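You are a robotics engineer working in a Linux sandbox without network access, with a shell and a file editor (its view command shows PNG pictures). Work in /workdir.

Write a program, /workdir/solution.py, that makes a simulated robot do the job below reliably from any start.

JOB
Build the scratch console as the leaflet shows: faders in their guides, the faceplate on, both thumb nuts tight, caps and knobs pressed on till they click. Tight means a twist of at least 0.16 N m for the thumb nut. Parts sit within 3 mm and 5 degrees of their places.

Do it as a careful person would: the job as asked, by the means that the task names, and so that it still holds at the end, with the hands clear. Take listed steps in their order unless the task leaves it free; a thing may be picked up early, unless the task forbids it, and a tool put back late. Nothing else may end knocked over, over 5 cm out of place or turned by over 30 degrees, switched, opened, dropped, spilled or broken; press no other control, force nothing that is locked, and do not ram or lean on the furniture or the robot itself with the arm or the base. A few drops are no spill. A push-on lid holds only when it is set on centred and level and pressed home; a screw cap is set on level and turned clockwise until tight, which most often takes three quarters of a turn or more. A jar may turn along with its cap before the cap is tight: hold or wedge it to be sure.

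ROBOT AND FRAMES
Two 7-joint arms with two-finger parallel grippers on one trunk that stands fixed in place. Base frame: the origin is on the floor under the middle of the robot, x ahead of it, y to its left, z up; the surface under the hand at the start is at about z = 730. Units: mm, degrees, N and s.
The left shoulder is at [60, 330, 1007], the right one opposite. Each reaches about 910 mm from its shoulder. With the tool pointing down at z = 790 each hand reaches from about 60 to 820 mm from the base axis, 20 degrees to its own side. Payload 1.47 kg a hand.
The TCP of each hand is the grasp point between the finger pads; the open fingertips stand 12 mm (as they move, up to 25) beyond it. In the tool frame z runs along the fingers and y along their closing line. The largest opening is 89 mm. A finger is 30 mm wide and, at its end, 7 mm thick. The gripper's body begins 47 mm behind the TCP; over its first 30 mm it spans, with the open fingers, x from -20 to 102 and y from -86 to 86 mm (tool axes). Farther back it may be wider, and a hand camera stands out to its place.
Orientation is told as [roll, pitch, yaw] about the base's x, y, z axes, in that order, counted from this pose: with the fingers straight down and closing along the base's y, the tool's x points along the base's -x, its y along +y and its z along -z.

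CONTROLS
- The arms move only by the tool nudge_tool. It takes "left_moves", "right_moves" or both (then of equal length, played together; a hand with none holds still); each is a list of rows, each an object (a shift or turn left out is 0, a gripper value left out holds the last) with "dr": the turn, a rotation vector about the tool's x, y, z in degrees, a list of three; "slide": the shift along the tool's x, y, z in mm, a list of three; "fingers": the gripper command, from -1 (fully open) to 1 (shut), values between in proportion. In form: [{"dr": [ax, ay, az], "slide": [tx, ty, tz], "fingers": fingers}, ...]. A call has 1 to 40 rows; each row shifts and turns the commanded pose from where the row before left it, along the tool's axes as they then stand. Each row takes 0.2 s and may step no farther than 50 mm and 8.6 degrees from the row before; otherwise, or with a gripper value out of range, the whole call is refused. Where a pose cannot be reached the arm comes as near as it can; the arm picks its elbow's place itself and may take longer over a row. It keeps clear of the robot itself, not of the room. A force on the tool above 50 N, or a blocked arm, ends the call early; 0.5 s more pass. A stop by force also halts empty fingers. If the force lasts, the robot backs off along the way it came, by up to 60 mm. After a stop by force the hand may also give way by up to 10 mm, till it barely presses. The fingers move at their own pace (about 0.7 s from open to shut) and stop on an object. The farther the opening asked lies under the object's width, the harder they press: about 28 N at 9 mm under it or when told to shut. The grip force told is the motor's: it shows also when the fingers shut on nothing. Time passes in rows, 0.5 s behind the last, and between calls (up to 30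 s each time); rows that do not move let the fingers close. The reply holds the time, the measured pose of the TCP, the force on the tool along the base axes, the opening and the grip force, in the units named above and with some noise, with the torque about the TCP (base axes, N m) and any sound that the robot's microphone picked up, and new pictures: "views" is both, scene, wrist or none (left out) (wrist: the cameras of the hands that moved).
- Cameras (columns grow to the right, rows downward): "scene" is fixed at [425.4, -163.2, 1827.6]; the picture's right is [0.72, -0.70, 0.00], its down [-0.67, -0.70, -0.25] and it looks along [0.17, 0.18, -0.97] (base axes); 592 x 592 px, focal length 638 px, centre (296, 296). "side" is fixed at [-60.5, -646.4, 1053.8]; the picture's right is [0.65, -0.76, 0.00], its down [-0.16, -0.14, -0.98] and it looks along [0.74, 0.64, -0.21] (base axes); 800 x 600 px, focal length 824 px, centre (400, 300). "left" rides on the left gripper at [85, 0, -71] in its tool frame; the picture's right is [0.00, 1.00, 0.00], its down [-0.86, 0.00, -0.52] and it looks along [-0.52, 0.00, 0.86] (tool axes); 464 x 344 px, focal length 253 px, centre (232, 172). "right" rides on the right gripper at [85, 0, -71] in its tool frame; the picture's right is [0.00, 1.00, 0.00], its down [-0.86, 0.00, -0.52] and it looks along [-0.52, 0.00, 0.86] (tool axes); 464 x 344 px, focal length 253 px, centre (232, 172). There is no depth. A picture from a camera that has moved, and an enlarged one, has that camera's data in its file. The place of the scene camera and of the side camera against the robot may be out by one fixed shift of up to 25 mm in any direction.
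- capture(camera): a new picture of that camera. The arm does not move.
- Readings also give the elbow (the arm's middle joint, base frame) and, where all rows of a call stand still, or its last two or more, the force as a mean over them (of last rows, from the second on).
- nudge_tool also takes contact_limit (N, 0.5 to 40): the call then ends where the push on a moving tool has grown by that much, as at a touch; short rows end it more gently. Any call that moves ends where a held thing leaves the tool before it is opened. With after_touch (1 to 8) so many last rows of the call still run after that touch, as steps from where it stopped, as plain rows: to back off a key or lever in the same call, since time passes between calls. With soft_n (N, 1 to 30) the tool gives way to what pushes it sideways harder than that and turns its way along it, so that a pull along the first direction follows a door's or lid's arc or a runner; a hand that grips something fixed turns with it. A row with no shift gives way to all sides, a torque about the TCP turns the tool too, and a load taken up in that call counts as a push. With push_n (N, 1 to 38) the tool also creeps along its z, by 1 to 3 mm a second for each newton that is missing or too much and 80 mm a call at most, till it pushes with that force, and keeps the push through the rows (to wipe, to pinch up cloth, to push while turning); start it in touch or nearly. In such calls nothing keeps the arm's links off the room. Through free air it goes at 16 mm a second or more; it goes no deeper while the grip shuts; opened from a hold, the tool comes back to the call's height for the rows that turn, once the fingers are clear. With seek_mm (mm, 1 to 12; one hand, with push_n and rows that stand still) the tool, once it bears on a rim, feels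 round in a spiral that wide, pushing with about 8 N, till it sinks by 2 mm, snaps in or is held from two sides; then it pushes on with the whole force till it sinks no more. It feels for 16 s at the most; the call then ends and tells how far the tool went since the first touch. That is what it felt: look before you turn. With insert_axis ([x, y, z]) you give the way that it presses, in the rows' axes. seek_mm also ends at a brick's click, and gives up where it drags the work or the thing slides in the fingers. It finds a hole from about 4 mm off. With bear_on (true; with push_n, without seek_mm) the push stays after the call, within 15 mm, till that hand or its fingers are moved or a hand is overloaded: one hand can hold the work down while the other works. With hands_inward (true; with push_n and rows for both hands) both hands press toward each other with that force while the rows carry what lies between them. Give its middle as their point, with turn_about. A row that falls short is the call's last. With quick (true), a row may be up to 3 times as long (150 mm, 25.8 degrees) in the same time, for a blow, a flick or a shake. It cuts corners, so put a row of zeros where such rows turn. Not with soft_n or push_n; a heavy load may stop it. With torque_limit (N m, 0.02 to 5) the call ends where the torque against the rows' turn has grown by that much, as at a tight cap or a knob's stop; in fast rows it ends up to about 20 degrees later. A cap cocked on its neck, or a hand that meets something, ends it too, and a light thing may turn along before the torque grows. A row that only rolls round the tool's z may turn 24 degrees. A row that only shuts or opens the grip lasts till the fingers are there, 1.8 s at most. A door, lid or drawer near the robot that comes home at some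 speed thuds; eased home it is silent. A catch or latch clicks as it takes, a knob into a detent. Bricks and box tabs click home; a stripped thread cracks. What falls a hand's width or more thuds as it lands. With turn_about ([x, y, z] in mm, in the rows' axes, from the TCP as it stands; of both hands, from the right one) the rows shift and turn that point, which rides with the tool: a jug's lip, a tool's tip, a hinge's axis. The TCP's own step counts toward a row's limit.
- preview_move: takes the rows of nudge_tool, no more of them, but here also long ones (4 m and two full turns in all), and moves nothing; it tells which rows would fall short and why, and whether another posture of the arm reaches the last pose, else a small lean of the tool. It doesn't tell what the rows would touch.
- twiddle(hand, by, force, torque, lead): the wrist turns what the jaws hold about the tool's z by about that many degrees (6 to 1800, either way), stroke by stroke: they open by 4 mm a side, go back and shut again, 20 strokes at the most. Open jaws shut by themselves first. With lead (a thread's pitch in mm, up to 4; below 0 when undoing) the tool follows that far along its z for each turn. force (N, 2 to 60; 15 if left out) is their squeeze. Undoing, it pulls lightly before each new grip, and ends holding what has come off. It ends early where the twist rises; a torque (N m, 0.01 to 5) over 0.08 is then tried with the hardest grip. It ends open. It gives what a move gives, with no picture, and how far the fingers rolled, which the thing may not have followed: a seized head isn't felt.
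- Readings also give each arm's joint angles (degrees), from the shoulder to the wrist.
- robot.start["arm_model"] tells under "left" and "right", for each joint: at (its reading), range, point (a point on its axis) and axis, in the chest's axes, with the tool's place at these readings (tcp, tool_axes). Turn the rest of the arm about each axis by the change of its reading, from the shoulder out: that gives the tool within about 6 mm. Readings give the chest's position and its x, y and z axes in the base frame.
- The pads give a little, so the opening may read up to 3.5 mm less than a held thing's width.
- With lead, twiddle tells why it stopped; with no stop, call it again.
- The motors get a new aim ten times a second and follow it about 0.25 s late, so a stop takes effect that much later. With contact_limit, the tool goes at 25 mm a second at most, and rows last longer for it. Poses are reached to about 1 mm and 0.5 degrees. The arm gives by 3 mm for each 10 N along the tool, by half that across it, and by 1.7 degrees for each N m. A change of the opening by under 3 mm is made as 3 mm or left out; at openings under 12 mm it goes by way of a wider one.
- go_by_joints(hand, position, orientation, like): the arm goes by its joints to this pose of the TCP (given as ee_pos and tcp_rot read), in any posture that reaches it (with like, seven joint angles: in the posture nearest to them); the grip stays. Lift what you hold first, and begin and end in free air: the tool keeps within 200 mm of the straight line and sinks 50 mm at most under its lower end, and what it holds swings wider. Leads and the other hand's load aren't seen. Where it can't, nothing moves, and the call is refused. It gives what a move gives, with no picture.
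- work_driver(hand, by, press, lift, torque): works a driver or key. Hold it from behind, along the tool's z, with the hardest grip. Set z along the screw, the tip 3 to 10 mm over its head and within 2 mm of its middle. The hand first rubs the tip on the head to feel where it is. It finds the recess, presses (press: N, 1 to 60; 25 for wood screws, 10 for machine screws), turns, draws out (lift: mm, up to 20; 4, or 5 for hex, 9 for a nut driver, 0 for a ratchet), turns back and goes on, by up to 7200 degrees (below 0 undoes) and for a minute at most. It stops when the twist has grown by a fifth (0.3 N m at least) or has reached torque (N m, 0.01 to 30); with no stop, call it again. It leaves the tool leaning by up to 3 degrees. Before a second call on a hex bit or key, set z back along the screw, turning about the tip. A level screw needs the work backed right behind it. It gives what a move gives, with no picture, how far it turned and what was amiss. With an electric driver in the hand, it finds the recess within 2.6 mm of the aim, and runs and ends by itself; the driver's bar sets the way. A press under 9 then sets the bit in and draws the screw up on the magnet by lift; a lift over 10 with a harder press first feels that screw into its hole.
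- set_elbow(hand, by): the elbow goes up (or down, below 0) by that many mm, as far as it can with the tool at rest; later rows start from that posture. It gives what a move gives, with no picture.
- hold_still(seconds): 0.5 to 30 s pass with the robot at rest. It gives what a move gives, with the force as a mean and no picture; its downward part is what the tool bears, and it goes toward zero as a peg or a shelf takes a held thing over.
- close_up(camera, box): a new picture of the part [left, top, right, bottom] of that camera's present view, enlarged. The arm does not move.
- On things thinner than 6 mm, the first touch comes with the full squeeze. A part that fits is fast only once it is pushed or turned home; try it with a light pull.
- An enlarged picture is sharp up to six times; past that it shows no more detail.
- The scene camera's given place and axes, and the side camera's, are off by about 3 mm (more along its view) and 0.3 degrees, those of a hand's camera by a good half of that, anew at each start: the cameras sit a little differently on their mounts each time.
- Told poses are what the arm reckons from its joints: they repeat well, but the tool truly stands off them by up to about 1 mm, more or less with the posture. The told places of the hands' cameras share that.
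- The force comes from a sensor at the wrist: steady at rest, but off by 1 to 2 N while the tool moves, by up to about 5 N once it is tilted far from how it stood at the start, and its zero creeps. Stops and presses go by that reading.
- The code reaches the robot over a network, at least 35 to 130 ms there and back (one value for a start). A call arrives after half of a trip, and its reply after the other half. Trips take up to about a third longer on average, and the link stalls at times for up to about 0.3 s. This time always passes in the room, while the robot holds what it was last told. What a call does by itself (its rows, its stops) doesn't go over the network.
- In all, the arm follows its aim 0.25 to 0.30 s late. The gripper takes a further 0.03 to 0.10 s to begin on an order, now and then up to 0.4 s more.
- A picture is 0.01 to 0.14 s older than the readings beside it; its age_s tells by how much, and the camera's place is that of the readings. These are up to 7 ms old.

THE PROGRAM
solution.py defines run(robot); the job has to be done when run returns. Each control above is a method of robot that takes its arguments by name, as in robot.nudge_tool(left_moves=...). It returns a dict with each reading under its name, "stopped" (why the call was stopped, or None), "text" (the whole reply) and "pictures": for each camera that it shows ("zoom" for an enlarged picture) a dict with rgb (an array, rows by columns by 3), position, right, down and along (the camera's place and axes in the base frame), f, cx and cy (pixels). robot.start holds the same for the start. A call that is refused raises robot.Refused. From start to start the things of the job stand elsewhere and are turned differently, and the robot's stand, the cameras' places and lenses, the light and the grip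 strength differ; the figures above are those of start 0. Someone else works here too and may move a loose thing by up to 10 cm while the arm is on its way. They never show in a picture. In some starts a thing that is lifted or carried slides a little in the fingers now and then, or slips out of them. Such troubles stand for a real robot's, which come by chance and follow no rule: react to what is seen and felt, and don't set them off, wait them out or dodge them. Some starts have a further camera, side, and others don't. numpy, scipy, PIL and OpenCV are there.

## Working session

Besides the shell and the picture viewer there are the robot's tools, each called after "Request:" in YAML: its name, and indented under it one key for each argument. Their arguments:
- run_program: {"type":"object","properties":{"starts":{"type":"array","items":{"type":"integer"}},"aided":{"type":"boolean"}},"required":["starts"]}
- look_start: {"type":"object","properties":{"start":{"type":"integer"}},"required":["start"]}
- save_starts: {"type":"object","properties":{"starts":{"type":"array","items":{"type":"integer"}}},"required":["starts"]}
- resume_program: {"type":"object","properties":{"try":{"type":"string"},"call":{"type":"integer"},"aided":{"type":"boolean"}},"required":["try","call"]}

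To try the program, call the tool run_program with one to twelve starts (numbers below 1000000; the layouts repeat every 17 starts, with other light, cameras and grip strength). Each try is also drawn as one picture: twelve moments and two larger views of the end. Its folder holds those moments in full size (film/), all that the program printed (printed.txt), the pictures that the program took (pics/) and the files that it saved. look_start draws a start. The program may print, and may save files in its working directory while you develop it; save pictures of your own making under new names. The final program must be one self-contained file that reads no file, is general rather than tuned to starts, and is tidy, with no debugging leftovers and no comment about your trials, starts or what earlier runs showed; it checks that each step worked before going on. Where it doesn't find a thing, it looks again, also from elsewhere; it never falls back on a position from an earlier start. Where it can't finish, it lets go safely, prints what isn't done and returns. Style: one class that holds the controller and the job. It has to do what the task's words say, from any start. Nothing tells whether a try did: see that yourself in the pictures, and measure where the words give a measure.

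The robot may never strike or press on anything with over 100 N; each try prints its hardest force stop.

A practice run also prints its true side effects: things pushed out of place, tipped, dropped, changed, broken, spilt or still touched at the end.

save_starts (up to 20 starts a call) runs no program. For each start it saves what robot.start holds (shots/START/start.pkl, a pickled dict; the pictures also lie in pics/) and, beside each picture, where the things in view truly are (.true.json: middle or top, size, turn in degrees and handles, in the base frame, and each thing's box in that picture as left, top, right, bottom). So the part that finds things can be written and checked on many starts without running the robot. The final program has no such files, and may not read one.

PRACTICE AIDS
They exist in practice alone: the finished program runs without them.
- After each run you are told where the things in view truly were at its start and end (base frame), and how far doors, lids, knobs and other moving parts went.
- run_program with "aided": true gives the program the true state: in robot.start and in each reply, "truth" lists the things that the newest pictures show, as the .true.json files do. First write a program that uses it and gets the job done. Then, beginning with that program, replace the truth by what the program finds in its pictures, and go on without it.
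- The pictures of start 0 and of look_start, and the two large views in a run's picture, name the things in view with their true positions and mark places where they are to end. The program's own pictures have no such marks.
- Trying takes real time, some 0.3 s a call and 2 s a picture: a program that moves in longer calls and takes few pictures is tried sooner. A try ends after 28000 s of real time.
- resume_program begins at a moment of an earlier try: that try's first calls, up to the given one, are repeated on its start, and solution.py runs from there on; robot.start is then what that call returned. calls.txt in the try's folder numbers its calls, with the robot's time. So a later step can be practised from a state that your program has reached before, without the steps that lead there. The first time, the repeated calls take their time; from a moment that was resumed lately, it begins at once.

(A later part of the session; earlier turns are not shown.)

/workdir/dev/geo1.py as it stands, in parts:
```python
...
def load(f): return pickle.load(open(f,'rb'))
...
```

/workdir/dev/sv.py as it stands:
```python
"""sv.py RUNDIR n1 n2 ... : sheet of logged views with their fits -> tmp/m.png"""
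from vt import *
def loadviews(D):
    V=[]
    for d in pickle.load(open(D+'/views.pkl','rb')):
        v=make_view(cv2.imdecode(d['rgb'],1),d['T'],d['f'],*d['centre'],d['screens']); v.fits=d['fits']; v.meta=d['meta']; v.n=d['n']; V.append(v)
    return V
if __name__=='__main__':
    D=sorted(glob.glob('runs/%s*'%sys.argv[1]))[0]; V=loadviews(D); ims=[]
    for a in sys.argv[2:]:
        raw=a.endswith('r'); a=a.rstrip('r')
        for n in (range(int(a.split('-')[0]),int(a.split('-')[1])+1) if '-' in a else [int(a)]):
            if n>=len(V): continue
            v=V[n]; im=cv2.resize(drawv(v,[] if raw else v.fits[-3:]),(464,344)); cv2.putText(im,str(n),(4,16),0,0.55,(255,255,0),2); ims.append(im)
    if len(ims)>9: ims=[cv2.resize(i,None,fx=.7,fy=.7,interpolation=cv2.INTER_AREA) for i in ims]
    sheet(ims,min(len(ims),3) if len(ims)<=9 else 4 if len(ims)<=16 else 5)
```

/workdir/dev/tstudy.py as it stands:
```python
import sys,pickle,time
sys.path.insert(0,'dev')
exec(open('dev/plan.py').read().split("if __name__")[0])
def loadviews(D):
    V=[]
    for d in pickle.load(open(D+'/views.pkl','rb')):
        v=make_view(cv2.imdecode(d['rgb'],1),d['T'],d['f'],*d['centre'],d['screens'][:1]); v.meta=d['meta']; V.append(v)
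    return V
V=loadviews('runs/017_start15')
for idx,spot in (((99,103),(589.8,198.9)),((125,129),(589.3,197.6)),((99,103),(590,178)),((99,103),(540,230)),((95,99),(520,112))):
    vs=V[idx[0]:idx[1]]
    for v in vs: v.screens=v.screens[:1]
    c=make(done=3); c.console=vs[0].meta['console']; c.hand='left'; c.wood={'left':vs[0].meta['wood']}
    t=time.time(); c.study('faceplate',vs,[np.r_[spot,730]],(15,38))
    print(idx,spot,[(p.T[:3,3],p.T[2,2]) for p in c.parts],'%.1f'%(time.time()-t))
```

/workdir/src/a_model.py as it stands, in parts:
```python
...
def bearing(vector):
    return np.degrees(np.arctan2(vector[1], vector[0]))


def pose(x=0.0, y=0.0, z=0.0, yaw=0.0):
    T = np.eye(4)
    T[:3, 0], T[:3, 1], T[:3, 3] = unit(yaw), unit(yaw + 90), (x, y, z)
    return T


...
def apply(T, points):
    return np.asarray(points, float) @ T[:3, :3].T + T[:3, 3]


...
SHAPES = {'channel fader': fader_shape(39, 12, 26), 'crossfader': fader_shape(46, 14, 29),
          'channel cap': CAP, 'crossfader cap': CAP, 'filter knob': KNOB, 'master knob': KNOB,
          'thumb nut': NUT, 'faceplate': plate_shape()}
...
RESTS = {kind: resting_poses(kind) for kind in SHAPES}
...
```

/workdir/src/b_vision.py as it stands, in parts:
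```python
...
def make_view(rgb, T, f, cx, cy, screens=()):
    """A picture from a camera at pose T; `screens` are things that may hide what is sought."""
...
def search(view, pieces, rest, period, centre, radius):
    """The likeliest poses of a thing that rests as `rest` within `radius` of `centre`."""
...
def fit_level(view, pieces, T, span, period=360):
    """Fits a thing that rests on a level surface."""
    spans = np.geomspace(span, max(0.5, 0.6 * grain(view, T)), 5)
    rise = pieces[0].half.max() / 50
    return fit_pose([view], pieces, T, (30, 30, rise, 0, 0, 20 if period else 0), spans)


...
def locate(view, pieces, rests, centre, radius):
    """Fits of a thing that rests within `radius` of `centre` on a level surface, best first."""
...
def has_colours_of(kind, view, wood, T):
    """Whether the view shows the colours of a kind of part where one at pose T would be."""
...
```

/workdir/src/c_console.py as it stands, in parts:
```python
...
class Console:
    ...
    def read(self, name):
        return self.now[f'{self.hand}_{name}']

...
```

```bash
cd /workdir; L=runs/021_start51/log.txt; grep -n "^fit\|DROP\|!!\|REPLACED\|FORGET\|make_room" $L | head -40; n=$(grep -n "DROP" $L | sed -n 4p | cut -d: -f1); sed -n "$n,+150p" $L | grep -v "travel\|  grip" | cut -c1-170 | head -110
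```

```text
53:fit channel fader 
126:      DROP channel fader 10 12
128:    !! travel RuntimeError('the held thing left the tool (dev)') @<501.5 103.8 878.9 x-0> F[ 0.   0.  -0.2] o0.0 t170 [47.3, 33.8, -3.7, 84.7, 2.3, 61.9, 43.5]
131:fit channel fader 
321:          FORGET channel fader<494.4 41.1 787.2 x-89 t90> by inspect view 56
481:      FORGET channel fader<493.9 13.0 798.0 x-179 t65> by inspect view 73
847:      DROP channel fader 16 17
849:    !! travel RuntimeError('the held thing left the tool (dev)') @<505.2 102.9 881.7 x-1> F[ 0.6 -0.6  0. ] o0.0 t608 [45.0, 33.7, -1.0, 84.5, 0.5, 61.7, 44.9]
852:fit channel fader 
1059:fit channel fader 
1100:      DROP channel fader 13 15
1102:    !! travel RuntimeError('the held thing left the tool (dev)') @<504.7 -7.4 882.9 x-1> F[ 0.5 -0.9  0.2] o0.0 t773 [16.3, 21.3, 22.1, 105.3, -9.6, 55.3, 43.5]
1105:fit channel fader 
1167:      DROP channel fader 6 8
1169:    !! travel RuntimeError('the held thing left the tool (dev)') @<500.9 -6.9 882.1 x-1> F[ 0.  -0.9  0.2] o0.0 t833 [35.5, 19.4, 0.8, 106.3, -0.5, 54.1, 37.2]
1172:fit channel fader 
2119:          FORGET channel fader<557.4 163.1 814.0 x-1 t27> by inspect view 215
3036:      FORGET channel fader<541.6 151.1 808.0 x179 t55> by inspect view 280
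3213:      make_room channel fader<601.3 216.6 741.0 x-78 t39> 
3214:        FORGET channel fader<601.3 216.6 741.0 x-78 t39> by make_room view 302
3215:      !! make_room RuntimeError('the channel fader cannot be gripped where it lies') @<442.6 77.1 879.5 x-39> F[ 1.2 -0.7  0.7] o20.1 t1970 [53.9, 22.3, -8.1, 102.7, 3.9, 55.6, 82.9]
3218:fit channel fader 
4158:          FORGET channel fader<567.1 160.3 817.5 x-1 t16> by inspect view 371
5112:          FORGET channel fader<565.3 159.5 818.2 x-1 t15> by inspect view 447
6041:          FORGET channel fader<566.0 161.0 816.8 x-1 t14> by inspect view 519
6945:          FORGET channel fader<563.2 159.4 818.4 x-1 t15> by inspect view 578
8225:      FORGET channel fader<387.3 36.7 786.6 x-3 t87> by inspect view 662
8716:        !! travel RuntimeError('the hand did not get to its goal') @<563.0 186.3 859.4 x89 t3> F[ 0.4 -0.8  1.1] o88.7 t4982 [43.6, 73.9, 7.9, 18.0, -4.8, 87.3, -43.0]
8723:fit channel fader 
8750:        !! travel RuntimeError('the hand did not get to its goal') @<563.5 185.8 857.8 x89 t3> F[-0.5 -0.4  0.9] o88.7 t5006 [43.6, 69.8, 5.9, 25.8, -3.2, 83.7, -42.8]
8757:fit channel fader 
8784:        !! travel RuntimeError('the hand did not get to its goal') @<562.8 186.3 858.5 x89 t3> F[ 0.5 -1.   1.2] o88.7 t5030 [43.3, 68.6, 6.0, 27.9, -2.9, 82.7, -42.7]
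      DROP channel fader 6 8
recover 
fit channel fader 
  resume channel fader 
    sitting channel fader [ 0.   3.7  7.4 11.1] 
      support (view147) <502.3 -7.2 767.9 x-1> 0.49 355
      support (view147) <502.7 -7.7 777.8 x-1> 0.39 368
      support (view147) <502.0 -7.5 779.5 x-1> 0.34 344
      support (view147) <503.2 -8.2 786.9 x-1> 0.50 365
      support (view148) <502.2 -7.6 773.5 x-1> 0.46 247
      support (view148) <502.0 -6.8 775.0 x-1> 0.46 246
      support (view148) <502.1 -6.7 776.1 x-0> 0.45 248
      support (view148) <502.2 -7.6 783.3 x-0 t2> 0.36 223
      support (view149) <502.2 -7.4 774.8 x-1> 0.27 284
      support (view149) <502.0 -7.1 777.9 x-1> 0.32 287
      support (view149) <501.8 -7.0 782.5 x-1> 0.45 300
      support (view149) <501.9 -7.4 783.3 x-1> 0.42 300
  resume -> False 
  fetch channel fader 
      look_down 454.20 -94.70 320 
      look_down -> view150 
      recognise view151 [482.8 -74.9 730. ] 35 -> crossfader<475.9 -65.2 744.4 x-95 t90> 0.74/93
      look_down 380 -170.00 320 
      look_down -> view152 
      look_down 590 -170.00 320 
          reset_posture 
            swing <467.0 -75.6 990.0 x32> @<466.8 -75.8 989.7 x32> F[ 0.6 -0.5  0.5] o20.1 t854 [ 26   1   6 112   0  67   0]
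      look_down -> view153 
      look_down 380 80.00 320 
      look_down -> view154 
      look_down 590 80.00 320 
      look_down -> view155 
      look_down 380 -420.00 320 
      look_down -> view156 
      look_down 790 -170.00 320 
      look_down -> view157 
      recognise view158 [700.4 -74.  730. ] 17 -> None
      look_down 590 -420.00 320 
      look_down -> view159 
      look_down 790 80.00 320 
      look_down -> view160 
      look_down 790 -420.00 320 
      look_down -> view161 
      study channel fader (view162,view163,view164,view165) array (43.20,54.30,66.00) 
        locate view162 <498.0 -14.7 784.7 x89 t90> 0.73/49
        locate view163 <502.5 -16.1 784.6 x89 t90> 0.79/53
        locate view164 <506.1 -14.5 784.9 x90 t90> 0.73/46
        locate view165 <504.0 1.1 784.7 x-91 t90> 0.67/41
        locate view162 <497.3 -8.1 795.8 x89 t90> 0.66/58
        locate view163 <502.8 99.7 783.9 x-1> 0.79/77
        locate view164 <513.5 -8.1 796.0 x89 t90> 0.69/71
        locate view165 <506.3 -21.8 796.0 x89 t90> 0.54/9
        locate view162 <494.5 19.5 804.5 x-1 t45> 0.77/83
        locate view163 <495.8 -12.6 808.0 x90 t90> 0.63/31
        locate view164 <513.2 19.4 804.4 x-1 t45> 0.68/50
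        locate view165 <507.6 -18.1 804.1 x179 t45> 0.46/-15
        locate view162 <498.0 -14.7 784.8 x89 t90> 0.72/48
        locate view163 <511.3 -16.2 784.7 x89 t90> 0.74/48
        locate view164 <506.1 -14.5 784.9 x90 t90> 0.72/44
        locate view165 <507.5 -21.5 784.8 x89 t90> 0.76/45
        locate view162 <497.6 13.8 795.8 x-91 t90> 0.76/51
        locate view163 <500.8 5.8 796.0 x-91 t90> 0.72/29
        locate view164 <513.5 -8.1 796.0 x89 t90> 0.69/71
        locate view165 <507.8 -11.0 784.1 x179> 0.59/29
        locate view162 <494.9 0.7 795.8 x179> 0.68/59
        locate view163 <506.2 -12.8 808.0 x89 t90> 0.61/32
        locate view164 <509.1 0.6 795.9 x179> 0.62/31
        locate view165 <506.9 -6.0 807.6 x-90 t90> 0.62/49
        locate view162 <508.0 131.0 811.7 x-1 t30> 0.66/40
        locate view163 <494.7 98.3 811.7 x173 t30> 0.60/21
        locate view164 <500.4 131.4 811.7 x-180 t30> 0.66/41
        locate view165 <561.2 99.8 811.8 x30 t30> 0.62/27
        locate view162 <499.4 131.6 822.9 x-2 t30> 0.63/31
        locate view163 <497.0 96.1 822.9 x173 t30> 0.60/25
        locate view164 <507.4 131.8 822.9 x-180 t30> 0.64/36
        locate view165 <562.4 118.0 792.7 x180 t45> 0.66/59
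        locate view162 <499.4 130.4 834.5 x-2 t30> 0.62/29
        locate view163 <505.4 84.6 807.9 x89 t90> 0.77/65
        locate view164 <453.2 62.9 804.3 x91 t45> 0.61/29
        locate view165 <509.6 84.1 795.8 x179> 0.69/49
        locate view162 <424.9 63.2 811.8 x84 t30> 0.71/40
        locate view163 <433.9 51.9 781.5 x-91 t45> 0.58/11
        locate view164 <421.2 59.5 773.2 x92> 0.75/36
        locate view165 <431.4 32.1 811.8 x108 t30> 0.73/30
        locate view162 <423.5 65.0 822.6 x89 t30> 0.75/57
        locate view163 <436.9 49.9 792.6 x-91 t45> 0.65/18
        locate view164 <414.9 90.8 792.7 x-90 t45> 0.79/95
        locate view165 <379.4 -8.6 792.7 x-90 t45> 0.62/46
        locate view162 <433.6 58.3 808.0 x179 t90> 0.70/74
        locate view163 <424.1 50.8 807.7 x1 t90> 0.63/19
        locate view164 <426.2 90.5 804.2 x-91 t45> 0.74/79
        locate view165 <390.8 -12.6 804.2 x-90 t45> 0.81/119
        locate view162 <386.0 4.2 784.9 x-1 t90> 0.66/25
        locate view163 <418.6 16.0 784.8 x-3 t90> 0.64/10
        locate view164 <438.0 -9.9 811.7 x-156 t30> 0.62/26
        locate view165 <420.7 35.3 784.7 x-0 t90> 0.63/26
        locate view162 <399.6 35.6 822.8 x93 t30> 0.66/32
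        locate view163 <474.5 -30.4 823.0 x-171 t30> 0.69/38
        locate view164 <457.5 -1.5 796.0 x-91 t90> 0.92/30
        locate view165 <411.3 -9.2 792.7 x-91 t45> 0.68/60
        locate view162 <480.1 19.7 804.6 x-1 t45> 0.71/70
        locate view163 <476.7 -30.8 795.9 x-1> 0.59/31
        locate view164 <441.4 -15.8 804.3 x-2 t45> 0.63/27
        locate view165 <433.7 33.9 808.1 x-1 t90> 0.76/96
        locate view162 <425.0 66.8 811.7 x84 t30> 0.68/35
        locate view163 <432.9 46.5 811.8 x-99 t30> 0.47/-3
        locate view164 <420.7 63.5 773.2 x90> 0.64/27
        locate view165 <445.1 118.8 784.9 x-88 t90> 0.66/25
        locate view162 <433.8 59.0 796.0 x179 t90> 0.64/43
        locate view163 <435.2 45.8 822.9 x-100 t30> 0.56/6
```

```bash
cd /workdir; python3 dev/sv.py 021_start51 150r 151 151r 56 73 215 280 302 662
```

```text
(no output)
```

View /workdir/tmp/m.png

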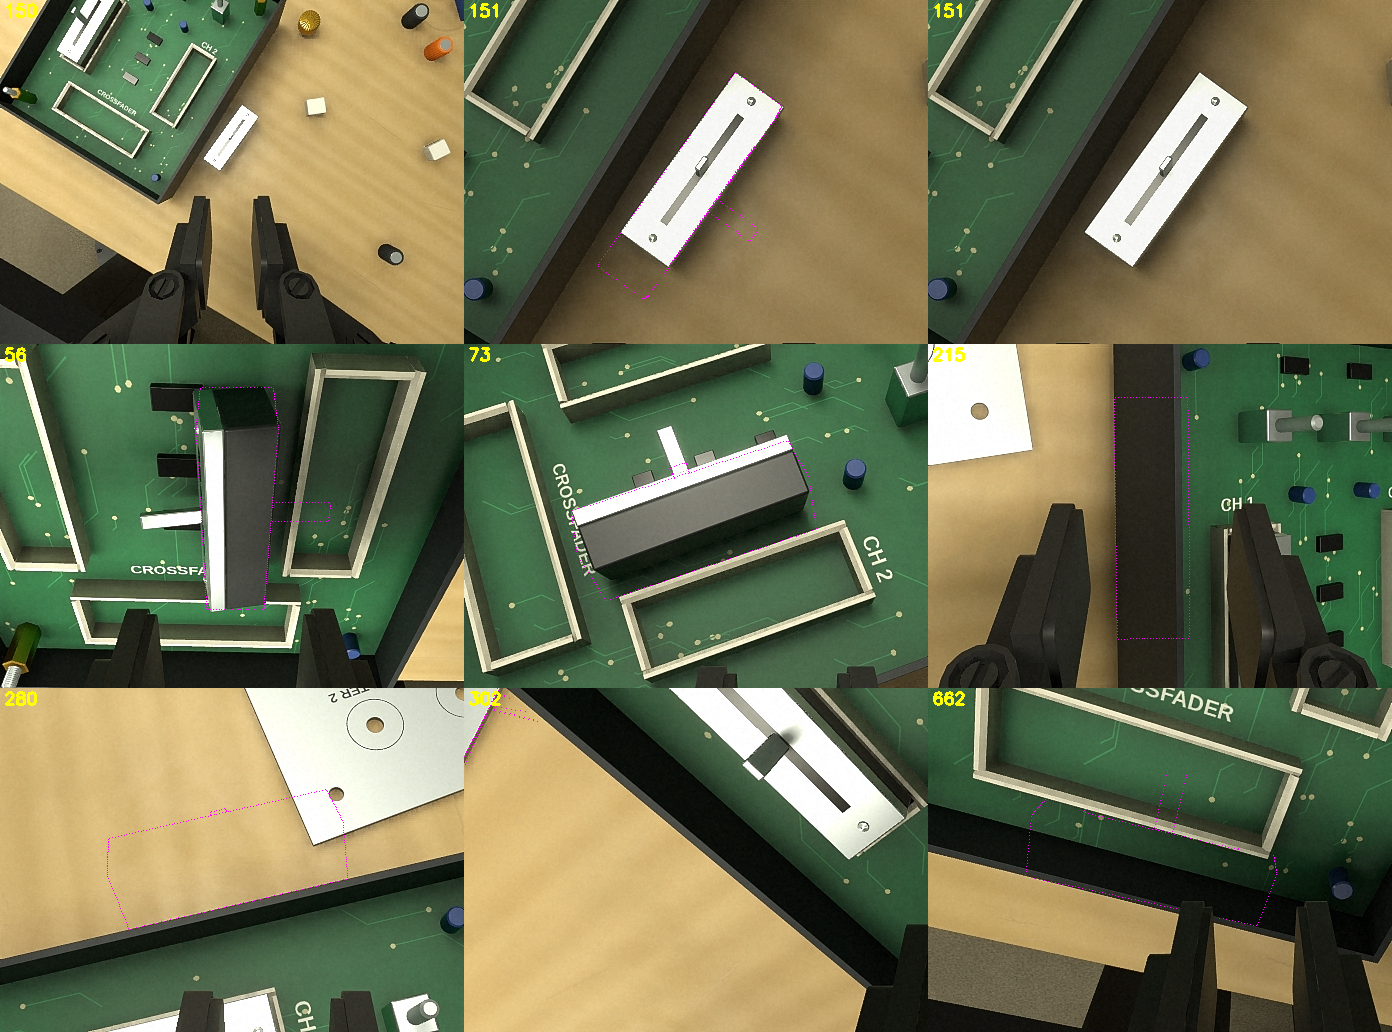

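```bash
cd /workdir; for L in runs/021_*/log.txt runs/019_*/log.txt; do echo $L; grep "tilted" $L | awk 'NR%3==0' | sed 's/(view\([0-9]*\)[^)]*)/v\1/' | awk '{split($NF,a,"/"); if (a[1]>0.58 && a[2]>15) print}' | sed 's/^ *//' | cut -c1-90 | head -24; done; cat > dev/t20.py <<'EOF'
exec(open('dev/tstudy.py').read().split("V=loadviews")[0])
def getv(D,ns):
    L=pickle.load(open(glob.glob('runs/%s*/views.pkl'%D)[0],'rb')); out=[]
    for n in ns:
        d=L[n]; v=make_view(cv2.imdecode(d['rgb'],1),d['T'],d['f'],*d['centre'],d['screens'][:1]); v.meta=d['meta']; out.append(v)
    return out
import glob
def desc(T,kind): 
    m=apply(T,SHAPES[kind][0].centre); return '%s yaw %.0f tilt %.0f'%(m, bearing(T[:3,0]), np.degrees(np.arccos(np.clip(T[2,2],-1,1))))
if __name__=='__main__':
    v,=getv('021_start51',[151])
    for kind in ('channel fader','crossfader'):
        for f in locate(v,SHAPES[kind],RESTS[kind],np.array([482.8,-74.9,730]),35): print(kind,desc(f.T,kind),'%.2f %.0f'%(f.share,f.merit),has_colours_of(kind,v,v.meta['wood'],f.T))
    f=fit_level(v,SHAPES['channel fader'],pose(484,-76,730,-5),3); print(desc(f.T,'channel fader'),f.share,f.merit)
    g,cell=search(v,SHAPES['channel fader'],*RESTS['channel fader'][0],np.array([482.8,-74.9,730]),35)
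    for s,T in g[:6]: print(round(s,1),desc(T,'channel fader'))
EOF
python3 dev/t20.py
```

```text
runs/021_start51/log.txt
tilted v49 <494.9 15.5 787.9 x90 t86> 0.60/129
tilted v68 <493.9 13.0 798.0 x-179 t65> 0.64/135
tilted v89 <498.3 137.2 756.6 x180> 0.85/41
tilted v93 <483.7 8.8 790.7 x90 t81> 0.63/158
tilted v125 <519.1 68.2 778.7 x174 t9> 0.86/526
tilted v210 <557.4 163.1 814.0 x-1 t27> 0.67/39
tilted v230 <504.3 103.2 801.3 x-1 t8> 0.63/55
tilted v299 <601.3 216.6 741.0 x-78 t39> 0.65/54
tilted v327 <404.7 49.9 786.5 x83 t5> 0.59/47
tilted v366 <567.1 160.3 817.5 x-1 t16> 0.65/35
tilted v434 <696.0 448.5 744.0 x-83 t70> 0.59/44
tilted v442 <565.3 159.5 818.2 x-1 t15> 0.65/33
tilted v514 <566.0 161.0 816.8 x-1 t14> 0.65/34
tilted v573 <563.2 159.4 818.4 x-1 t15> 0.66/38
tilted v625 <406.9 -11.2 785.3 x179 t89> 0.61/45
tilted v657 <385.4 39.3 792.6 x83 t52> 0.85/158
tilted v677 <497.1 97.5 824.7 x-0 t5> 0.59/77
tilted v685 <475.4 161.7 811.7 x-0 t62> 0.71/83
runs/021_start52/log.txt
tilted v74 <649.2 213.9 773.7 x113 t17> 0.81/1216
tilted v105 <486.3 99.9 817.1 x-1> 0.75/156
tilted v131 <476.1 21.1 798.1 x-7 t5> 0.73/135
tilted v239 <563.1 -33.5 798.3 x-5> 0.80/177
tilted v263 <592.6 32.4 798.9 x-31> 0.88/300
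tilted v282 <600.0 4.3 817.8 x-9 t2> 0.86/139
runs/021_start53/log.txt
tilted v48 <562.0 -122.5 797.2 x113 t73> 0.64/130
tilted v77 <556.7 -498.1 741.1 x52 t88> 0.78/350
tilted v108 <526.9 -77.8 795.7 x128 t82> 0.89/452
tilted v152 <576.8 -41.7 816.2 x5> 0.84/1394
tilted v206 <682.1 -139.1 799.3 x-0 t9> 0.85/178
tilted v232 <534.3 -13.6 798.7 x-14 t5> 0.75/147
tilted v251 <479.5 -9.2 811.4 x-22 t89> 0.76/102
tilted v377 <640.1 -137.6 798.8 x-1> 0.75/133
tilted v396 <642.1 -137.1 799.3 x-1> 0.79/169
runs/021_start54/log.txt
tilted v44 <605.7 -63.4 780.6 x128 t11> 0.87/466
tilted v122 <559.5 191.0 767.1 x8 t18> 0.94/1692
tilted v142 <566.7 49.3 817.1 x3> 0.92/1679
tilted v190 <496.0 21.0 799.7 x5 t3> 0.77/126
runs/021_start56/log.txt
tilted v79 <526.5 -203.7 742.8 x22 t90> 0.77/254
runs/021_start57/log.txt
tilted v135 <598.9 116.0 769.9 x5 t21> 0.67/649
tilted v223 <525.4 -96.1 798.2 x67 t2> 0.86/134
runs/019_start38/log.txt
tilted v116 <481.4 85.3 799.0 x4> 0.80/150
runs/019_start45/log.txt
tilted v44 <494.8 13.4 789.6 x50 t27> 0.78/378
tilted v132 <457.6 97.4 817.5 x3 t10> 0.60/61
tilted v146 <458.3 95.0 815.9 x-0 t3> 0.64/84
tilted v178 <527.1 3.8 798.4 x170 t7> 0.74/131
runs/019_start46/log.txt
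tilted v85 <579.4 144.8 780.5 x155 t21> 0.85/1063
tilted v202 <631.3 -98.6 798.6 x-12> 0.89/231
tilted v226 <577.1 41.0 799.1 x8> 0.92/336
runs/019_start48/log.txt
tilted v43 <556.3 -73.4 802.8 x146 t83> 0.80/280
tilted v78 <562.1 -84.5 795.5 x34> 0.90/564
runs/019_start49/log.txt
tilted v43 <504.1 -11.2 783.7 x167> 0.89/410
tilted v62 <507.7 32.0 774.9 x-7 t10> 0.86/510
tilted v102 <403.4 -27.3 793.6 x69 t18> 0.89/436
tilted v135 <569.6 204.3 771.2 x-1 t24> 0.87/1384
tilted v201 <552.8 -18.9 798.0 x160 t2> 0.88/200
runs/019_start50/log.txt
tilted v48 <508.0 32.2 782.2 x-2 t54> 0.69/287
tilted v114 <568.7 -28.1 799.3 x-7 t3> 0.78/165
channel fader [483.5 -76.8 740.3] yaw 175 tilt 0 0.76 85 True
channel fader [483.5 -76.8 740.3] yaw -5 tilt 0 0.76 85 True
channel fader [483.5 -76.8 741.6] yaw -5 tilt 90 0.73 79 True
channel fader [483.4 -76.5 742. ] yaw 175 tilt 90 0.79 69 True
crossfader [475.  -76.2 744.4] yaw -5 tilt 90 0.74 93 True
crossfader [490.8 -77.3 743.6] yaw 175 tilt 90 0.68 49 True
crossfader [476.3 -76.4 741.1] yaw 174 tilt 0 0.35 -58 True
crossfader [476.2 -77.2 741. ] yaw -2 tilt 0 0.32 -67 True
[483.5 -76.8 740.3] yaw -5 tilt 0 0.7587505442492698 84.99424139873076
82.3 [483.7 -75.8 741. ] yaw 177 tilt 0
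80.0 [483.7 -75.8 741. ] yaw 172 tilt 0
75.8 [481.9 -77.5 741. ] yaw 0 tilt 0
53.4 [481.9 -79.2 741. ] yaw 5 tilt 0
52.8 [481.9 -75.8 741. ] yaw 167 tilt 0
41.4 [481.9 -75.8 741. ] yaw 162 tilt 0
```

```bash
cd /workdir; L=runs/021_start51/log.txt; sed -n 8690,8790p $L | grep -v "locate\|support" | cut -c1-200; L=runs/021_start56/log.txt; n=$(grep -n "DROP" $L | sed -n 3p | cut -d: -f1); sed -n "$n,\$p" $L | grep -v "locate\|support\|look_down" | cut -c1-190 | head -120
```

```text
        tilted (view685,view686,view687,view688) <420.5 82.9 823.4 x-139 t29> 0.47/-10
        tilted (view685,view686,view687,view688) <566.5 150.3 792.5 x-180 t43> 0.71/54
        tilted (view685,view686,view687,view688) <475.4 161.7 811.7 x-0 t62> 0.71/83
    find -> channel fader<566.5 150.3 792.5 x-180 t43> cpu206.3
    fitting_grasp -> None 
    move_aside channel fader<566.5 150.3 792.5 x-180 t43> 
      moving_plan -> (grasp(<567.1 158.2 818.1 x90 t3> w77 o89),<547.0 -458.4 754.2 x46 t45>) 
      pick channel fader<566.5 150.3 792.5 x-180 t43> grasp(<567.1 158.2 818.1 x90 t3> w77 o89) 
        grip 88.80 -> None @<562.7 -87.7 945.7 x-60> F[-0.2 -0.9  0.9] o88.7 t4970
          >> call 1605 ['right hand out of reach, approached as far as the arm can: row 21 (row 21: the arm is stretched; short by 15.0'] @<571.1 178.0 858.2 x83 t3> F[ 0.2 -0.9  1.4] o88.7 t4975
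          reset_posture 
            >> call 1606 ['right hand out of reach, approached as far as the arm can: row 1 (row 1: the arm is stretched; short by 8.0 mm'] @<570.1 177.4 868.6 x83 t3> F[ 0.2 -0.5  1. ] o88.7 t4976
            swing <400.4 8.3 990.0 x45> @<400.1 8.2 989.8 x45> F[-0.2 -0.6  1. ] o88.7 t4979 [ 42   1   3 112   0  67   0]
          >> call 1608 ['right hand out of reach, approached as far as the arm can: row 10 (row 10: the arm is stretched; short by 9.0 '] @<563.0 186.3 859.4 x89 t3> F[ 0.4 -0.8  1.1] o88.7 t4982
        !! travel RuntimeError('the hand did not get to its goal') @<563.0 186.3 859.4 x89 t3> F[ 0.4 -0.8  1.1] o88.7 t4982 [43.6, 73.9, 7.9, 18.0, -4.8, 87.3, -43.0]
recover 
  grip 88.70 -> None @<562.7 186.4 859.3 x89 t3> F[-0.1 -0.7  1.1] o88.7 t4982
  look_down 567.94 191.96 250 
    grip 20 -> None @<562.7 186.4 859.3 x89 t3> F[-0.2 -0.7  1.1] o20.1 t4984
    travel <542.0 164.4 876.5 x46 t30> @<542.1 164.4 876.5 x46 t30> F[ 0.2 -0.7  1.1] o20.1 t4988 [ 54  32  -9 101  13  18  -9]
  look_down -> view689 
fit channel fader 
  resume channel fader 
    grip 36 -> None @<542.1 164.4 876.5 x46 t30> F[ 0.2 -0.6  1. ] o36.0 t4989
    sitting channel fader [ 0.   3.7  7.4 11.1] 
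      travel <518.8 -26.9 872.5 x36> @<518.6 -26.8 872.7 x36> F[ 0.  -0.7  1.1] o36.0 t4991 [ 47  21 -16 106   7  54  -8]
      travel <453.7 -94.4 833.4 x66 t45> @<454.6 -94.9 833.0 x66 t45> F[ 0.2 -0.8  0.8] o36.0 t4994 [  18    4    6  145  100   28 -134]
  resume -> False 
  fetch channel fader 
    find -> channel fader<566.5 150.3 792.5 x-180 t43> 
    fitting_grasp -> None 
    move_aside channel fader<566.5 150.3 792.5 x-180 t43> 
      moving_plan -> (grasp(<567.1 158.2 818.1 x90 t3> w77 o89),<547.0 -458.4 754.2 x46 t45>) 
      pick channel fader<566.5 150.3 792.5 x-180 t43> grasp(<567.1 158.2 818.1 x90 t3> w77 o89) 
        grip 88.80 -> None @<454.6 -94.7 833.0 x66 t45> F[ 0.4 -0.7  0.8] o88.7 t4996
          >> call 1619 ['right hand out of reach, approached as far as the arm can: row 13 (row 13: the arm is stretched; short by 9.0 '] @<566.2 184.3 871.9 x90 t4> F[ 0.  -0.8  1.2] o88.7 t5000
          reset_posture 
            >> call 1620 ['right hand out of reach, approached as far as the arm can: row 1 (row 1: the arm is stretched; short by 10.0 m'] @<566.0 182.4 881.7 x90 t4> F[-0.3 -0.7  0.9] o88.7 t5000
            swing <396.7 12.0 990.0 x45> @<396.5 11.4 990.1 x46> F[-0.2 -0.5  1.2] o88.7 t5003 [ 45   1   0 112   0  67   0]
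          >> call 1622 ['right hand out of reach, approached as far as the arm can: row 10 (row 10: the arm is stretched; short by 9.0 '] @<563.5 185.8 857.8 x89 t3> F[-0.5 -0.4  0.9] o88.7 t5006
        !! travel RuntimeError('the hand did not get to its goal') @<563.5 185.8 857.8 x89 t3> F[-0.5 -0.4  0.9] o88.7 t5006 [43.6, 69.8, 5.9, 25.8, -3.2, 83.7, -42.8]
recover 
  grip 88.70 -> None @<563.5 185.9 857.9 x89 t2> F[-0.2 -0.6  0.9] o88.7 t5007
  look_down 567.94 191.96 250 
    grip 20 -> None @<563.5 185.9 858.0 x89 t2> F[-0.2 -0.7  0.9] o19.7 t5008
    travel <542.0 164.4 876.5 x46 t30> @<542.2 163.9 876.8 x45 t30> F[ 0.4 -0.6  1.1] o19.7 t5011 [ 50  32  -5 101   7  17  -5]
  look_down -> view692 
fit channel fader 
  resume channel fader 
    grip 36 -> None @<542.3 163.9 876.8 x45 t30> F[ 0.3 -0.5  1. ] o35.7 t5012
    sitting channel fader [ 0.   3.7  7.4 11.1] 
      travel <518.8 -26.9 872.5 x36> @<518.8 -27.0 872.1 x36> F[ 0.  -0.8  1.3] o35.7 t5015 [ 42  21 -10 106   5  53  -6]
      travel <453.7 -94.4 833.4 x66 t45> @<454.3 -94.5 834.2 x67 t45> F[ 0.1 -0.8  0.7] o35.7 t5018 [  12    4   13  145   99   27 -133]
  resume -> False 
  fetch channel fader 
    find -> channel fader<566.5 150.3 792.5 x-180 t43> 
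    fitting_grasp -> None 
    move_aside channel fader<566.5 150.3 792.5 x-180 t43> 
      moving_plan -> (grasp(<567.1 158.2 818.1 x90 t3> w77 o89),<547.0 -458.4 754.2 x46 t45>) 
      pick channel fader<566.5 150.3 792.5 x-180 t43> grasp(<567.1 158.2 818.1 x90 t3> w77 o89) 
        grip 88.80 -> None @<454.4 -94.3 834.2 x67 t45> F[ 0.1 -0.8  0.7] o88.7 t5020
          >> call 1633 ['right hand out of reach, approached as far as the arm can: row 13 (row 13: the arm is stretched; short by 9.0 '] @<567.1 182.8 874.0 x90 t4> F[-0.4 -0.7  2.1] o88.7 t5023
          reset_posture 
            >> call 1634 ['right hand out of reach, approached as far as the arm can: row 1 (row 1: the arm is stretched; short by 10.0 m'] @<566.7 181.8 883.6 x89 t4> F[ 0.  -0.9  1.3] o88.7 t5024
            swing <397.5 11.2 990.0 x45> @<397.1 11.1 990.7 x45> F[ 0.2 -0.2  1.2] o88.7 t5026 [ 46   1   0 112   0  67   0]
          >> call 1636 ['right hand out of reach, approached as far as the arm can: row 10 (row 10: the arm is stretched; short by 9.0 '] @<562.8 186.3 858.5 x89 t3> F[ 0.5 -1.   1.2] o88.7 t5030
        !! travel RuntimeError('the hand did not get to its goal') @<562.8 186.3 858.5 x89 t3> F[ 0.5 -1.   1.2] o88.7 t5030 [43.3, 68.6, 6.0, 27.9, -2.9, 82.7, -42.7]
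recover 
  grip 88.70 -> None @<562.7 186.4 858.7 x89 t3> F[ 0.1 -0.7  1.4] o88.7 t5031
  look_down 567.94 191.96 250 
    grip 20 -> None @<562.7 186.4 858.6 x89 t3> F[ 0.1 -0.7  1.2] o20.4 t5032
    travel <542.0 164.4 876.5 x46 t30> @<542.0 163.9 876.5 x46 t30> F[ 0.2 -0.3  1.3] o20.4 t5035 [ 48  32  -2 101   4  17  -3]
  look_down -> view695 
      DROP crossfader 5 26
      >> call 162 ['heard: thud'] @<483.7 -203.7 866.2 x-46> F[ 0.1  0.7 -0.2] o37.2 t284
      grip 0 -> None @<483.6 -203.7 866.2 x-46> F[ 0.   0.8 -0.1] o0.0 t285
    !! travel RuntimeError('the held thing left the tool (dev)') @<483.6 -203.7 866.2 x-46> F[ 0.   0.8 -0.1] o0.0 t285 [36.4, 3.1, -20.0, 131.5, 1.5, 45.7, 61.8]
recover 
  grip 8.00 -> None @<483.6 -203.7 866.2 x-46> F[ 0.1  0.7 -0.2] o8.0 t286
fit crossfader 
  resume crossfader 
    grip 36 -> None @<483.6 -203.7 866.2 x-46> F[ 0.1  0.7 -0.1] o36.0 t288
    sitting crossfader [ 0.   3.7  7.4 11.1] 
      travel <509.3 -65.1 870.4 x33> @<509.2 -65.3 869.8 x33> F[-0.1  0.5 -0.3] o36.0 t291 [ 41  16 -11 113   4  51  -5]
      travel <498.0 -43.3 870.4 x123> @<498.6 -43.9 870.7 x123> F[ 0.   0.5 -0.1] o36.0 t295 [ 30  16   3 113  -1  50 -89]
  resume -> False 
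  fetch crossfader 
        grip 20 -> None @<498.6 -43.9 870.7 x123> F[ 0.1  0.6 -0.2] o20.0 t297
        travel <467.1 -64.7 944.4 x33 t30> @<467.2 -64.5 945.2 x33 t30> F[ 0.1  0.7 -0.3] o20.0 t300 [ 24 -11   9 145   6  16  -4]
      recognise view63 [ 538.  -216.7  730. ] 32 -> channel fader<529.3 -213.2 741.2 x22 t90> 0.63/55
      REPLACED ['crossfader cap<565.8 -244.8 736.1 x78 t90> 0.96/67'] by channel fader<529.3 -213.2 741.2 x22 t90> 0.63/55
      recognise view64 [ 578.1 -241.4  730. ] 14 -> crossfader cap<576.5 -254.3 736.1 x74 t90> 0.92/61
        travel <560.2 56.7 944.4 x38 t30> @<560.3 56.8 944.5 x38 t30> F[ 0.   0.6 -0.3] o20.0 t307 [ 30  16   8 114  -5  21   3]
        travel <553.9 -181.1 944.4 x17 t30> @<554.3 -180.9 944.6 x17 t30> F[ 0.1  0.7 -0.3] o20.0 t310 [ 17  -5   0 139   0  16   0]
        travel <356.9 50.1 944.4 x52 t30> @<357.3 50.5 943.4 x52 t30> F[ 0.1  0.7 -0.2] o20.0 t313 [ 37 -11  16 146   7  16  -5]
        travel <348.4 -149.4 944.4 x-33 t30> @<348.7 -149.5 943.6 x-33 t30> F[ 0.   0.7 -0.2] o20.0 t317 [  6 -38  40 154  -7  48  79]
      recognise view69 [ 523.4 -160.8  730. ] 14 -> None
        travel <757.2 61.3 944.4 x29 t30> @<758.0 60.6 943.4 x29 t30> F[ 0.1  0.6 -0.4] o20.0 t323 [  6  60  49  54 -52  52  20]
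        travel <753.1 -178.3 944.4 x12 t30> @<753.5 -178.9 945.7 x13 t30> F[ 0.1  0.6 -0.3] o20.0 t326 [-28  42  53  89 -50  39  28]
        travel <552.7 -413.9 944.4 x-10 t30> @<552.0 -413.0 944.6 x-10 t30> F[ 0.1  0.7 -0.3] o20.0 t329 [-125   18  114  140  -42   22   31]
          reset_posture 
            swing <533.4 -409.9 990.0 x-10> @<533.6 -410.1 989.9 x-10> F[ 0.   0.6 -0.1] o20.0 t334 [-16   1   7 112   0  67   0]
        travel <370.5 -383.4 944.4 x-76 t30> @<370.1 -383.8 944.3 x-76 t30> F[-0.1  0.5 -0.2] o20.0 t337 [-20 -39  27 157 -16  52  88]
        travel <752.5 -415.6 944.4 x-7 t30> @<752.5 -414.4 942.8 x-7 t29> F[ 0.   0.7 -0.3] o20.0 t341 [-36  32  35  94 -32  31  20]
      grip 20 -> None @<752.5 -414.3 942.9 x-7 t30> F[ 0.   0.7 -0.2] o20.0 t342
      travel <530.8 -28.1 943.2 x118> @<529.4 -29.2 941.6 x119> F[ 0.   0.5 -0.2] o20.0 t348 [-22  38  70  96 -37  73 -62]
        reset_posture 
          swing <464.2 -71.0 990.0 x33> @<464.4 -71.1 990.0 x33> F[-0.1  0.6 -0.3] o20.0 t351 [ 29   1   4 112   0  67   0]
      travel <532.9 -54.0 910.2 x-2 t30> @<532.2 -53.9 910.6 x-2 t30> F[ 0.   0.6 -0.2] o20.0 t354 [ 32   6   0 128 -40  26  68]
      travel <609.9 -33.9 943.2 x28> @<610.6 -33.8 942.5 x29> F[-0.2  0.7 -0.3] o20.0 t356 [23 32  8 77 -4 71  2]
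      travel <570.8 -103.1 943.2 x-62> @<570.4 -103.5 943.5 x-62> F[-0.1  0.7 -0.4] o20.0 t360 [30 18 -6 98  2 64 84]
      study crossfader (view75,view76,view77,view78) array (43.20,54.30,66.00) 
        tilted (view75,view76,view77,view78) <474.9 0.7 779.0 x177 t77> 0.30/-67
        tilted (view75,view76,view77,view78) <471.3 1.5 778.2 x-89 t45> 0.37/-65
        tilted (view75,view76,view77,view78) <475.4 -0.1 779.6 x-179 t78> 0.33/-52
      grip 20 -> None @<570.4 -103.4 943.4 x-62> F[-0.1  0.6 -0.3] o20.0 t392
      travel <487.8 -128.6 877.4 x110> @<487.4 -128.3 876.8 x110> F[-0.1  0.6 -0.3] o20.0 t398 [ 15   7  11 124  -2  49 -84]
      travel <499.3 -189.9 844.4 x50 t30> @<499.5 -190.1 844.8 x50 t30> F[-0.1  0.6 -0.2] o20.0 t401 [  9   2   8 144  61  18 -89]
      travel <565.3 -145.7 877.4 x20> @<564.9 -146.0 878.3 x20> F[-0.4  0.6 -0.2] o20.0 t404 [ 21  18  -1 109   0  52   0]
      travel <516.6 -208.6 877.4 x-70> @<517.0 -208.3 876.7 x-70> F[-0.2  0.6 -0.2] o20.0 t407 [ 26   7 -12 124   2  49  83]
      study crossfader (view79,view80,view81,view82) ([ 523.4 -160.8  730. ]) (0,8) 
        tilted (view79,view80,view81,view82) <526.5 -203.7 742.8 x22 t90> 0.77/252
        tilted (view79,view80,view81,view82) <526.5 -203.7 742.8 x22 t90> 0.77/253
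        tilted (view79,view80,view81,view82) <526.5 -203.7 742.8 x22 t90> 0.77/254
        REPLACED ['channel fader<529.3 -213.2 741.2 x22 t90> 0.63/55'] by crossfader<526.5 -203.7 742.8 x22 t90>
    find -> crossfader<526.5 -203.7 742.8 x22 t90> cpu64.1
    fitting_grasp -> None 
    travel <565.0 -225.4 821.0 x45> @<564.3 -224.8 820.2 x45> F[-0.3  0.5 -0.2] o20.0 t422 [ 13  20  -2 117   1  44 -34]
    inspect crossfader<526.5 -203.7 742.8 x22 t90> 
      recognise view84 [ 536.7 -199.6  728.9] 15 -> crossfader<526.6 -203.1 743.0 x22 t90> 0.77/120
    inspect -> True 
    find -> crossfader<526.7 -203.1 743.0 x22 t90> 
    fitting_grasp -> None 
    move_aside crossfader<526.7 -203.1 743.0 x22 t90> 
      moving_plan -> (grasp(<536.8 -199.0 756.4 x-68> w22 o36),<455.0 -425.0 757.1 x-44>) 
      pick crossfader<526.7 -203.1 743.0 x22 t90> grasp(<536.8 -199.0 756.4 x-68> w22 o36) 
        grip 36.00 -> None @<564.3 -224.8 820.2 x45> F[-0.3  0.5 -0.2] o36.0 t425
        travel <536.4 -198.9 806.4 x-68> @<536.4 -199.6 806.6 x-68> F[-0.1  0.7 -0.2] o36.0 t430 [ 30  18 -15 123   8  39  77]
        inspect crossfader<526.7 -203.1 743.0 x22 t90> 
          recognise view86 [ 536.9 -199.   729.1] 15 -> crossfader<543.5 -186.3 742.9 x-158 t90> 0.68/54
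        inspect -> True 
        feel <536.7 -199.1 764.7 x-68> 5.00 -> False @<536.6 -199.5 764.4 x-68> F[-0.2  0.5  0.2] o36.0 t433
        feel <536.8 -199.1 756.7 x-68> 3 -> True @<538.1 -198.8 760.6 x-69> F[-0.2  0.6 -0.2] o36.0 t434
      !! pick RuntimeError('the hand met something on its way') @<538.1 -198.8 760.6 x-69> F[-0.2  0.6 -0.2] o36.0 t434 [29.8, 25.0, -14.2, 122.9, 9.9, 32.9, 77.3]
recover 
  grip 36.00 -> None @<538.3 -198.8 760.8 x-69> F[-0.3  0.5  0. ] o36.0 t435
    grip 20 -> None @<538.4 -198.6 800.7 x-69> F[-0.2  0.6 -0.4] o20.0 t438
    travel <500.2 -189.8 874.4 x-15 t30> @<499.9 -190.0 874.0 x-14 t30> F[-0.1  0.5 -0.3] o20.0 t442 [ 37  -3 -18 145 -54  21  82]
fit crossfader 
  resume crossfader 
    grip 36 -> None @<500.0 -190.0 874.0 x-14 t30> F[-0.1  0.5 -0.2] o36.0 t443
    sitting crossfader [ 0.   3.7  7.4 11.1] 
      travel <509.3 -65.1 870.4 x33> @<509.6 -65.0 870.9 x33> F[-0.2  0.6 -0.2] o36.0 t446 [ 37  16  -7 113   2  51  -4]
      travel <498.0 -43.3 870.4 x123> @<497.7 -43.7 870.7 x123> F[-0.2  0.4 -0.2] o36.0 t450 [ 30  16   3 113  -1  51 -89]
  resume -> False 
  fetch crossfader 
    find -> crossfader<526.6 -203.2 743.2 x22 t90> 
    fitting_grasp -> None 
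    move_aside crossfader<526.6 -203.2 743.2 x22 t90> 
      moving_plan -> (grasp(<536.8 -199.1 756.7 x112> w22 o36),<480.0 -275.0 757.1 x37>) 
      pick crossfader<526.6 -203.2 743.2 x22 t90> grasp(<536.8 -199.1 756.7 x112> w22 o36) 
        grip 36.00 -> None @<497.7 -43.7 870.8 x123> F[-0.2  0.5 -0.1] o36.0 t452
        travel <536.3 -199.1 806.7 x112> @<536.7 -199.0 806.5 x112> F[-0.4  0.5 -0.2] o36.0 t455 [ 18  18  -3 123   1  39 -97]
        inspect crossfader<526.6 -203.2 743.2 x22 t90> 
          recognise view91 [ 536.9 -199.1  729.3] 15 -> None
        inspect -> True 
        feel <532.4 -201.0 765.0 x112> 5.00 -> False @<532.3 -201.1 765.6 x112> F[-0.1  0.4  0.4] o36.0 t458
        feel <532.4 -201.0 757.0 x112> 3 -> True @<533.1 -200.7 760.7 x112> F[0.  0.5 0.3] o36.0 t459
      !! pick RuntimeError('the hand met something on its way') @<533.1 -200.7 760.7 x112> F[0.  0.5 0.3] o36.0 t459 [17.8, 23.4, -2.4, 124.4, 0.9, 31.8, -97.0]
recover 
  grip 36.00 -> None @<533.3 -200.6 760.7 x112> F[-0.2  0.6  0. ] o36.0 t460
    grip 20 -> None @<533.0 -200.7 800.6 x112> F[-0.1  0.7 -0.3] o20.0 t463
    travel <495.8 -191.6 874.4 x-15 t30> @<496.6 -191.8 875.0 x-15 t30> F[-0.1  0.7  0. ] o20.0 t468 [ 24  -4  -5 146 -54  20  82]
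fit crossfader 
  resume crossfader 
    grip 36 -> None @<496.7 -191.8 875.0 x-15 t30> F[-0.1  0.7  0. ] o36.0 t470
    sitting crossfader [ 0.   3.7  7.4 11.1] 
      travel <509.3 -65.1 870.4 x33> @<508.2 -64.8 869.3 x33> F[-0.3  0.6 -0.2] o36.0 t473 [ 26  16   5 113  -2  51  -1]
      travel <498.0 -43.3 870.4 x123> @<498.6 -43.1 870.4 x123> F[-0.2  0.6 -0.1] o36.0 t477 [ 20  17  14 113  -5  51 -86]
  resume -> False 
  fetch crossfader 
    find -> crossfader<522.3 -205.1 743.6 x22 t90> 
    fitting_grasp -> None 
    move_aside crossfader<522.3 -205.1 743.6 x22 t90> 
      moving_plan -> (grasp(<532.4 -201.0 757.0 x-68> w22 o36),<480.0 -425.0 757.1 x-43>) 
      pick crossfader<522.3 -205.1 743.6 x22 t90> grasp(<532.4 -201.0 757.0 x-68> w22 o36) 
        grip 36.00 -> None @<498.5 -43.1 870.4 x123> F[-0.1  0.5 -0.1] o36.0 t480
        travel <532.0 -200.9 807.0 x-68> @<532.3 -201.3 806.8 x-68> F[-0.2  0.6 -0.2] o36.0 t486 [ 26  18 -11 124   5  38  79]
        inspect crossfader<522.3 -205.1 743.6 x22 t90> 
          recognise view96 [ 532.5 -201.   729.7] 15 -> crossfader<517.7 -206.8 743.4 x21 t90> 0.92/127
        inspect -> True 
        feel <527.9 -202.9 764.7 x-69> 5.00 -> False @<527.6 -203.5 764.5 x-69> F[-0.2  0.5  0.2] o36.0 t490
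        feel <528.0 -202.9 756.7 x-69> 3 -> True @<529.5 -202.2 760.0 x-69> F[-0.2  0.5  0.4] o36.0 t491
```

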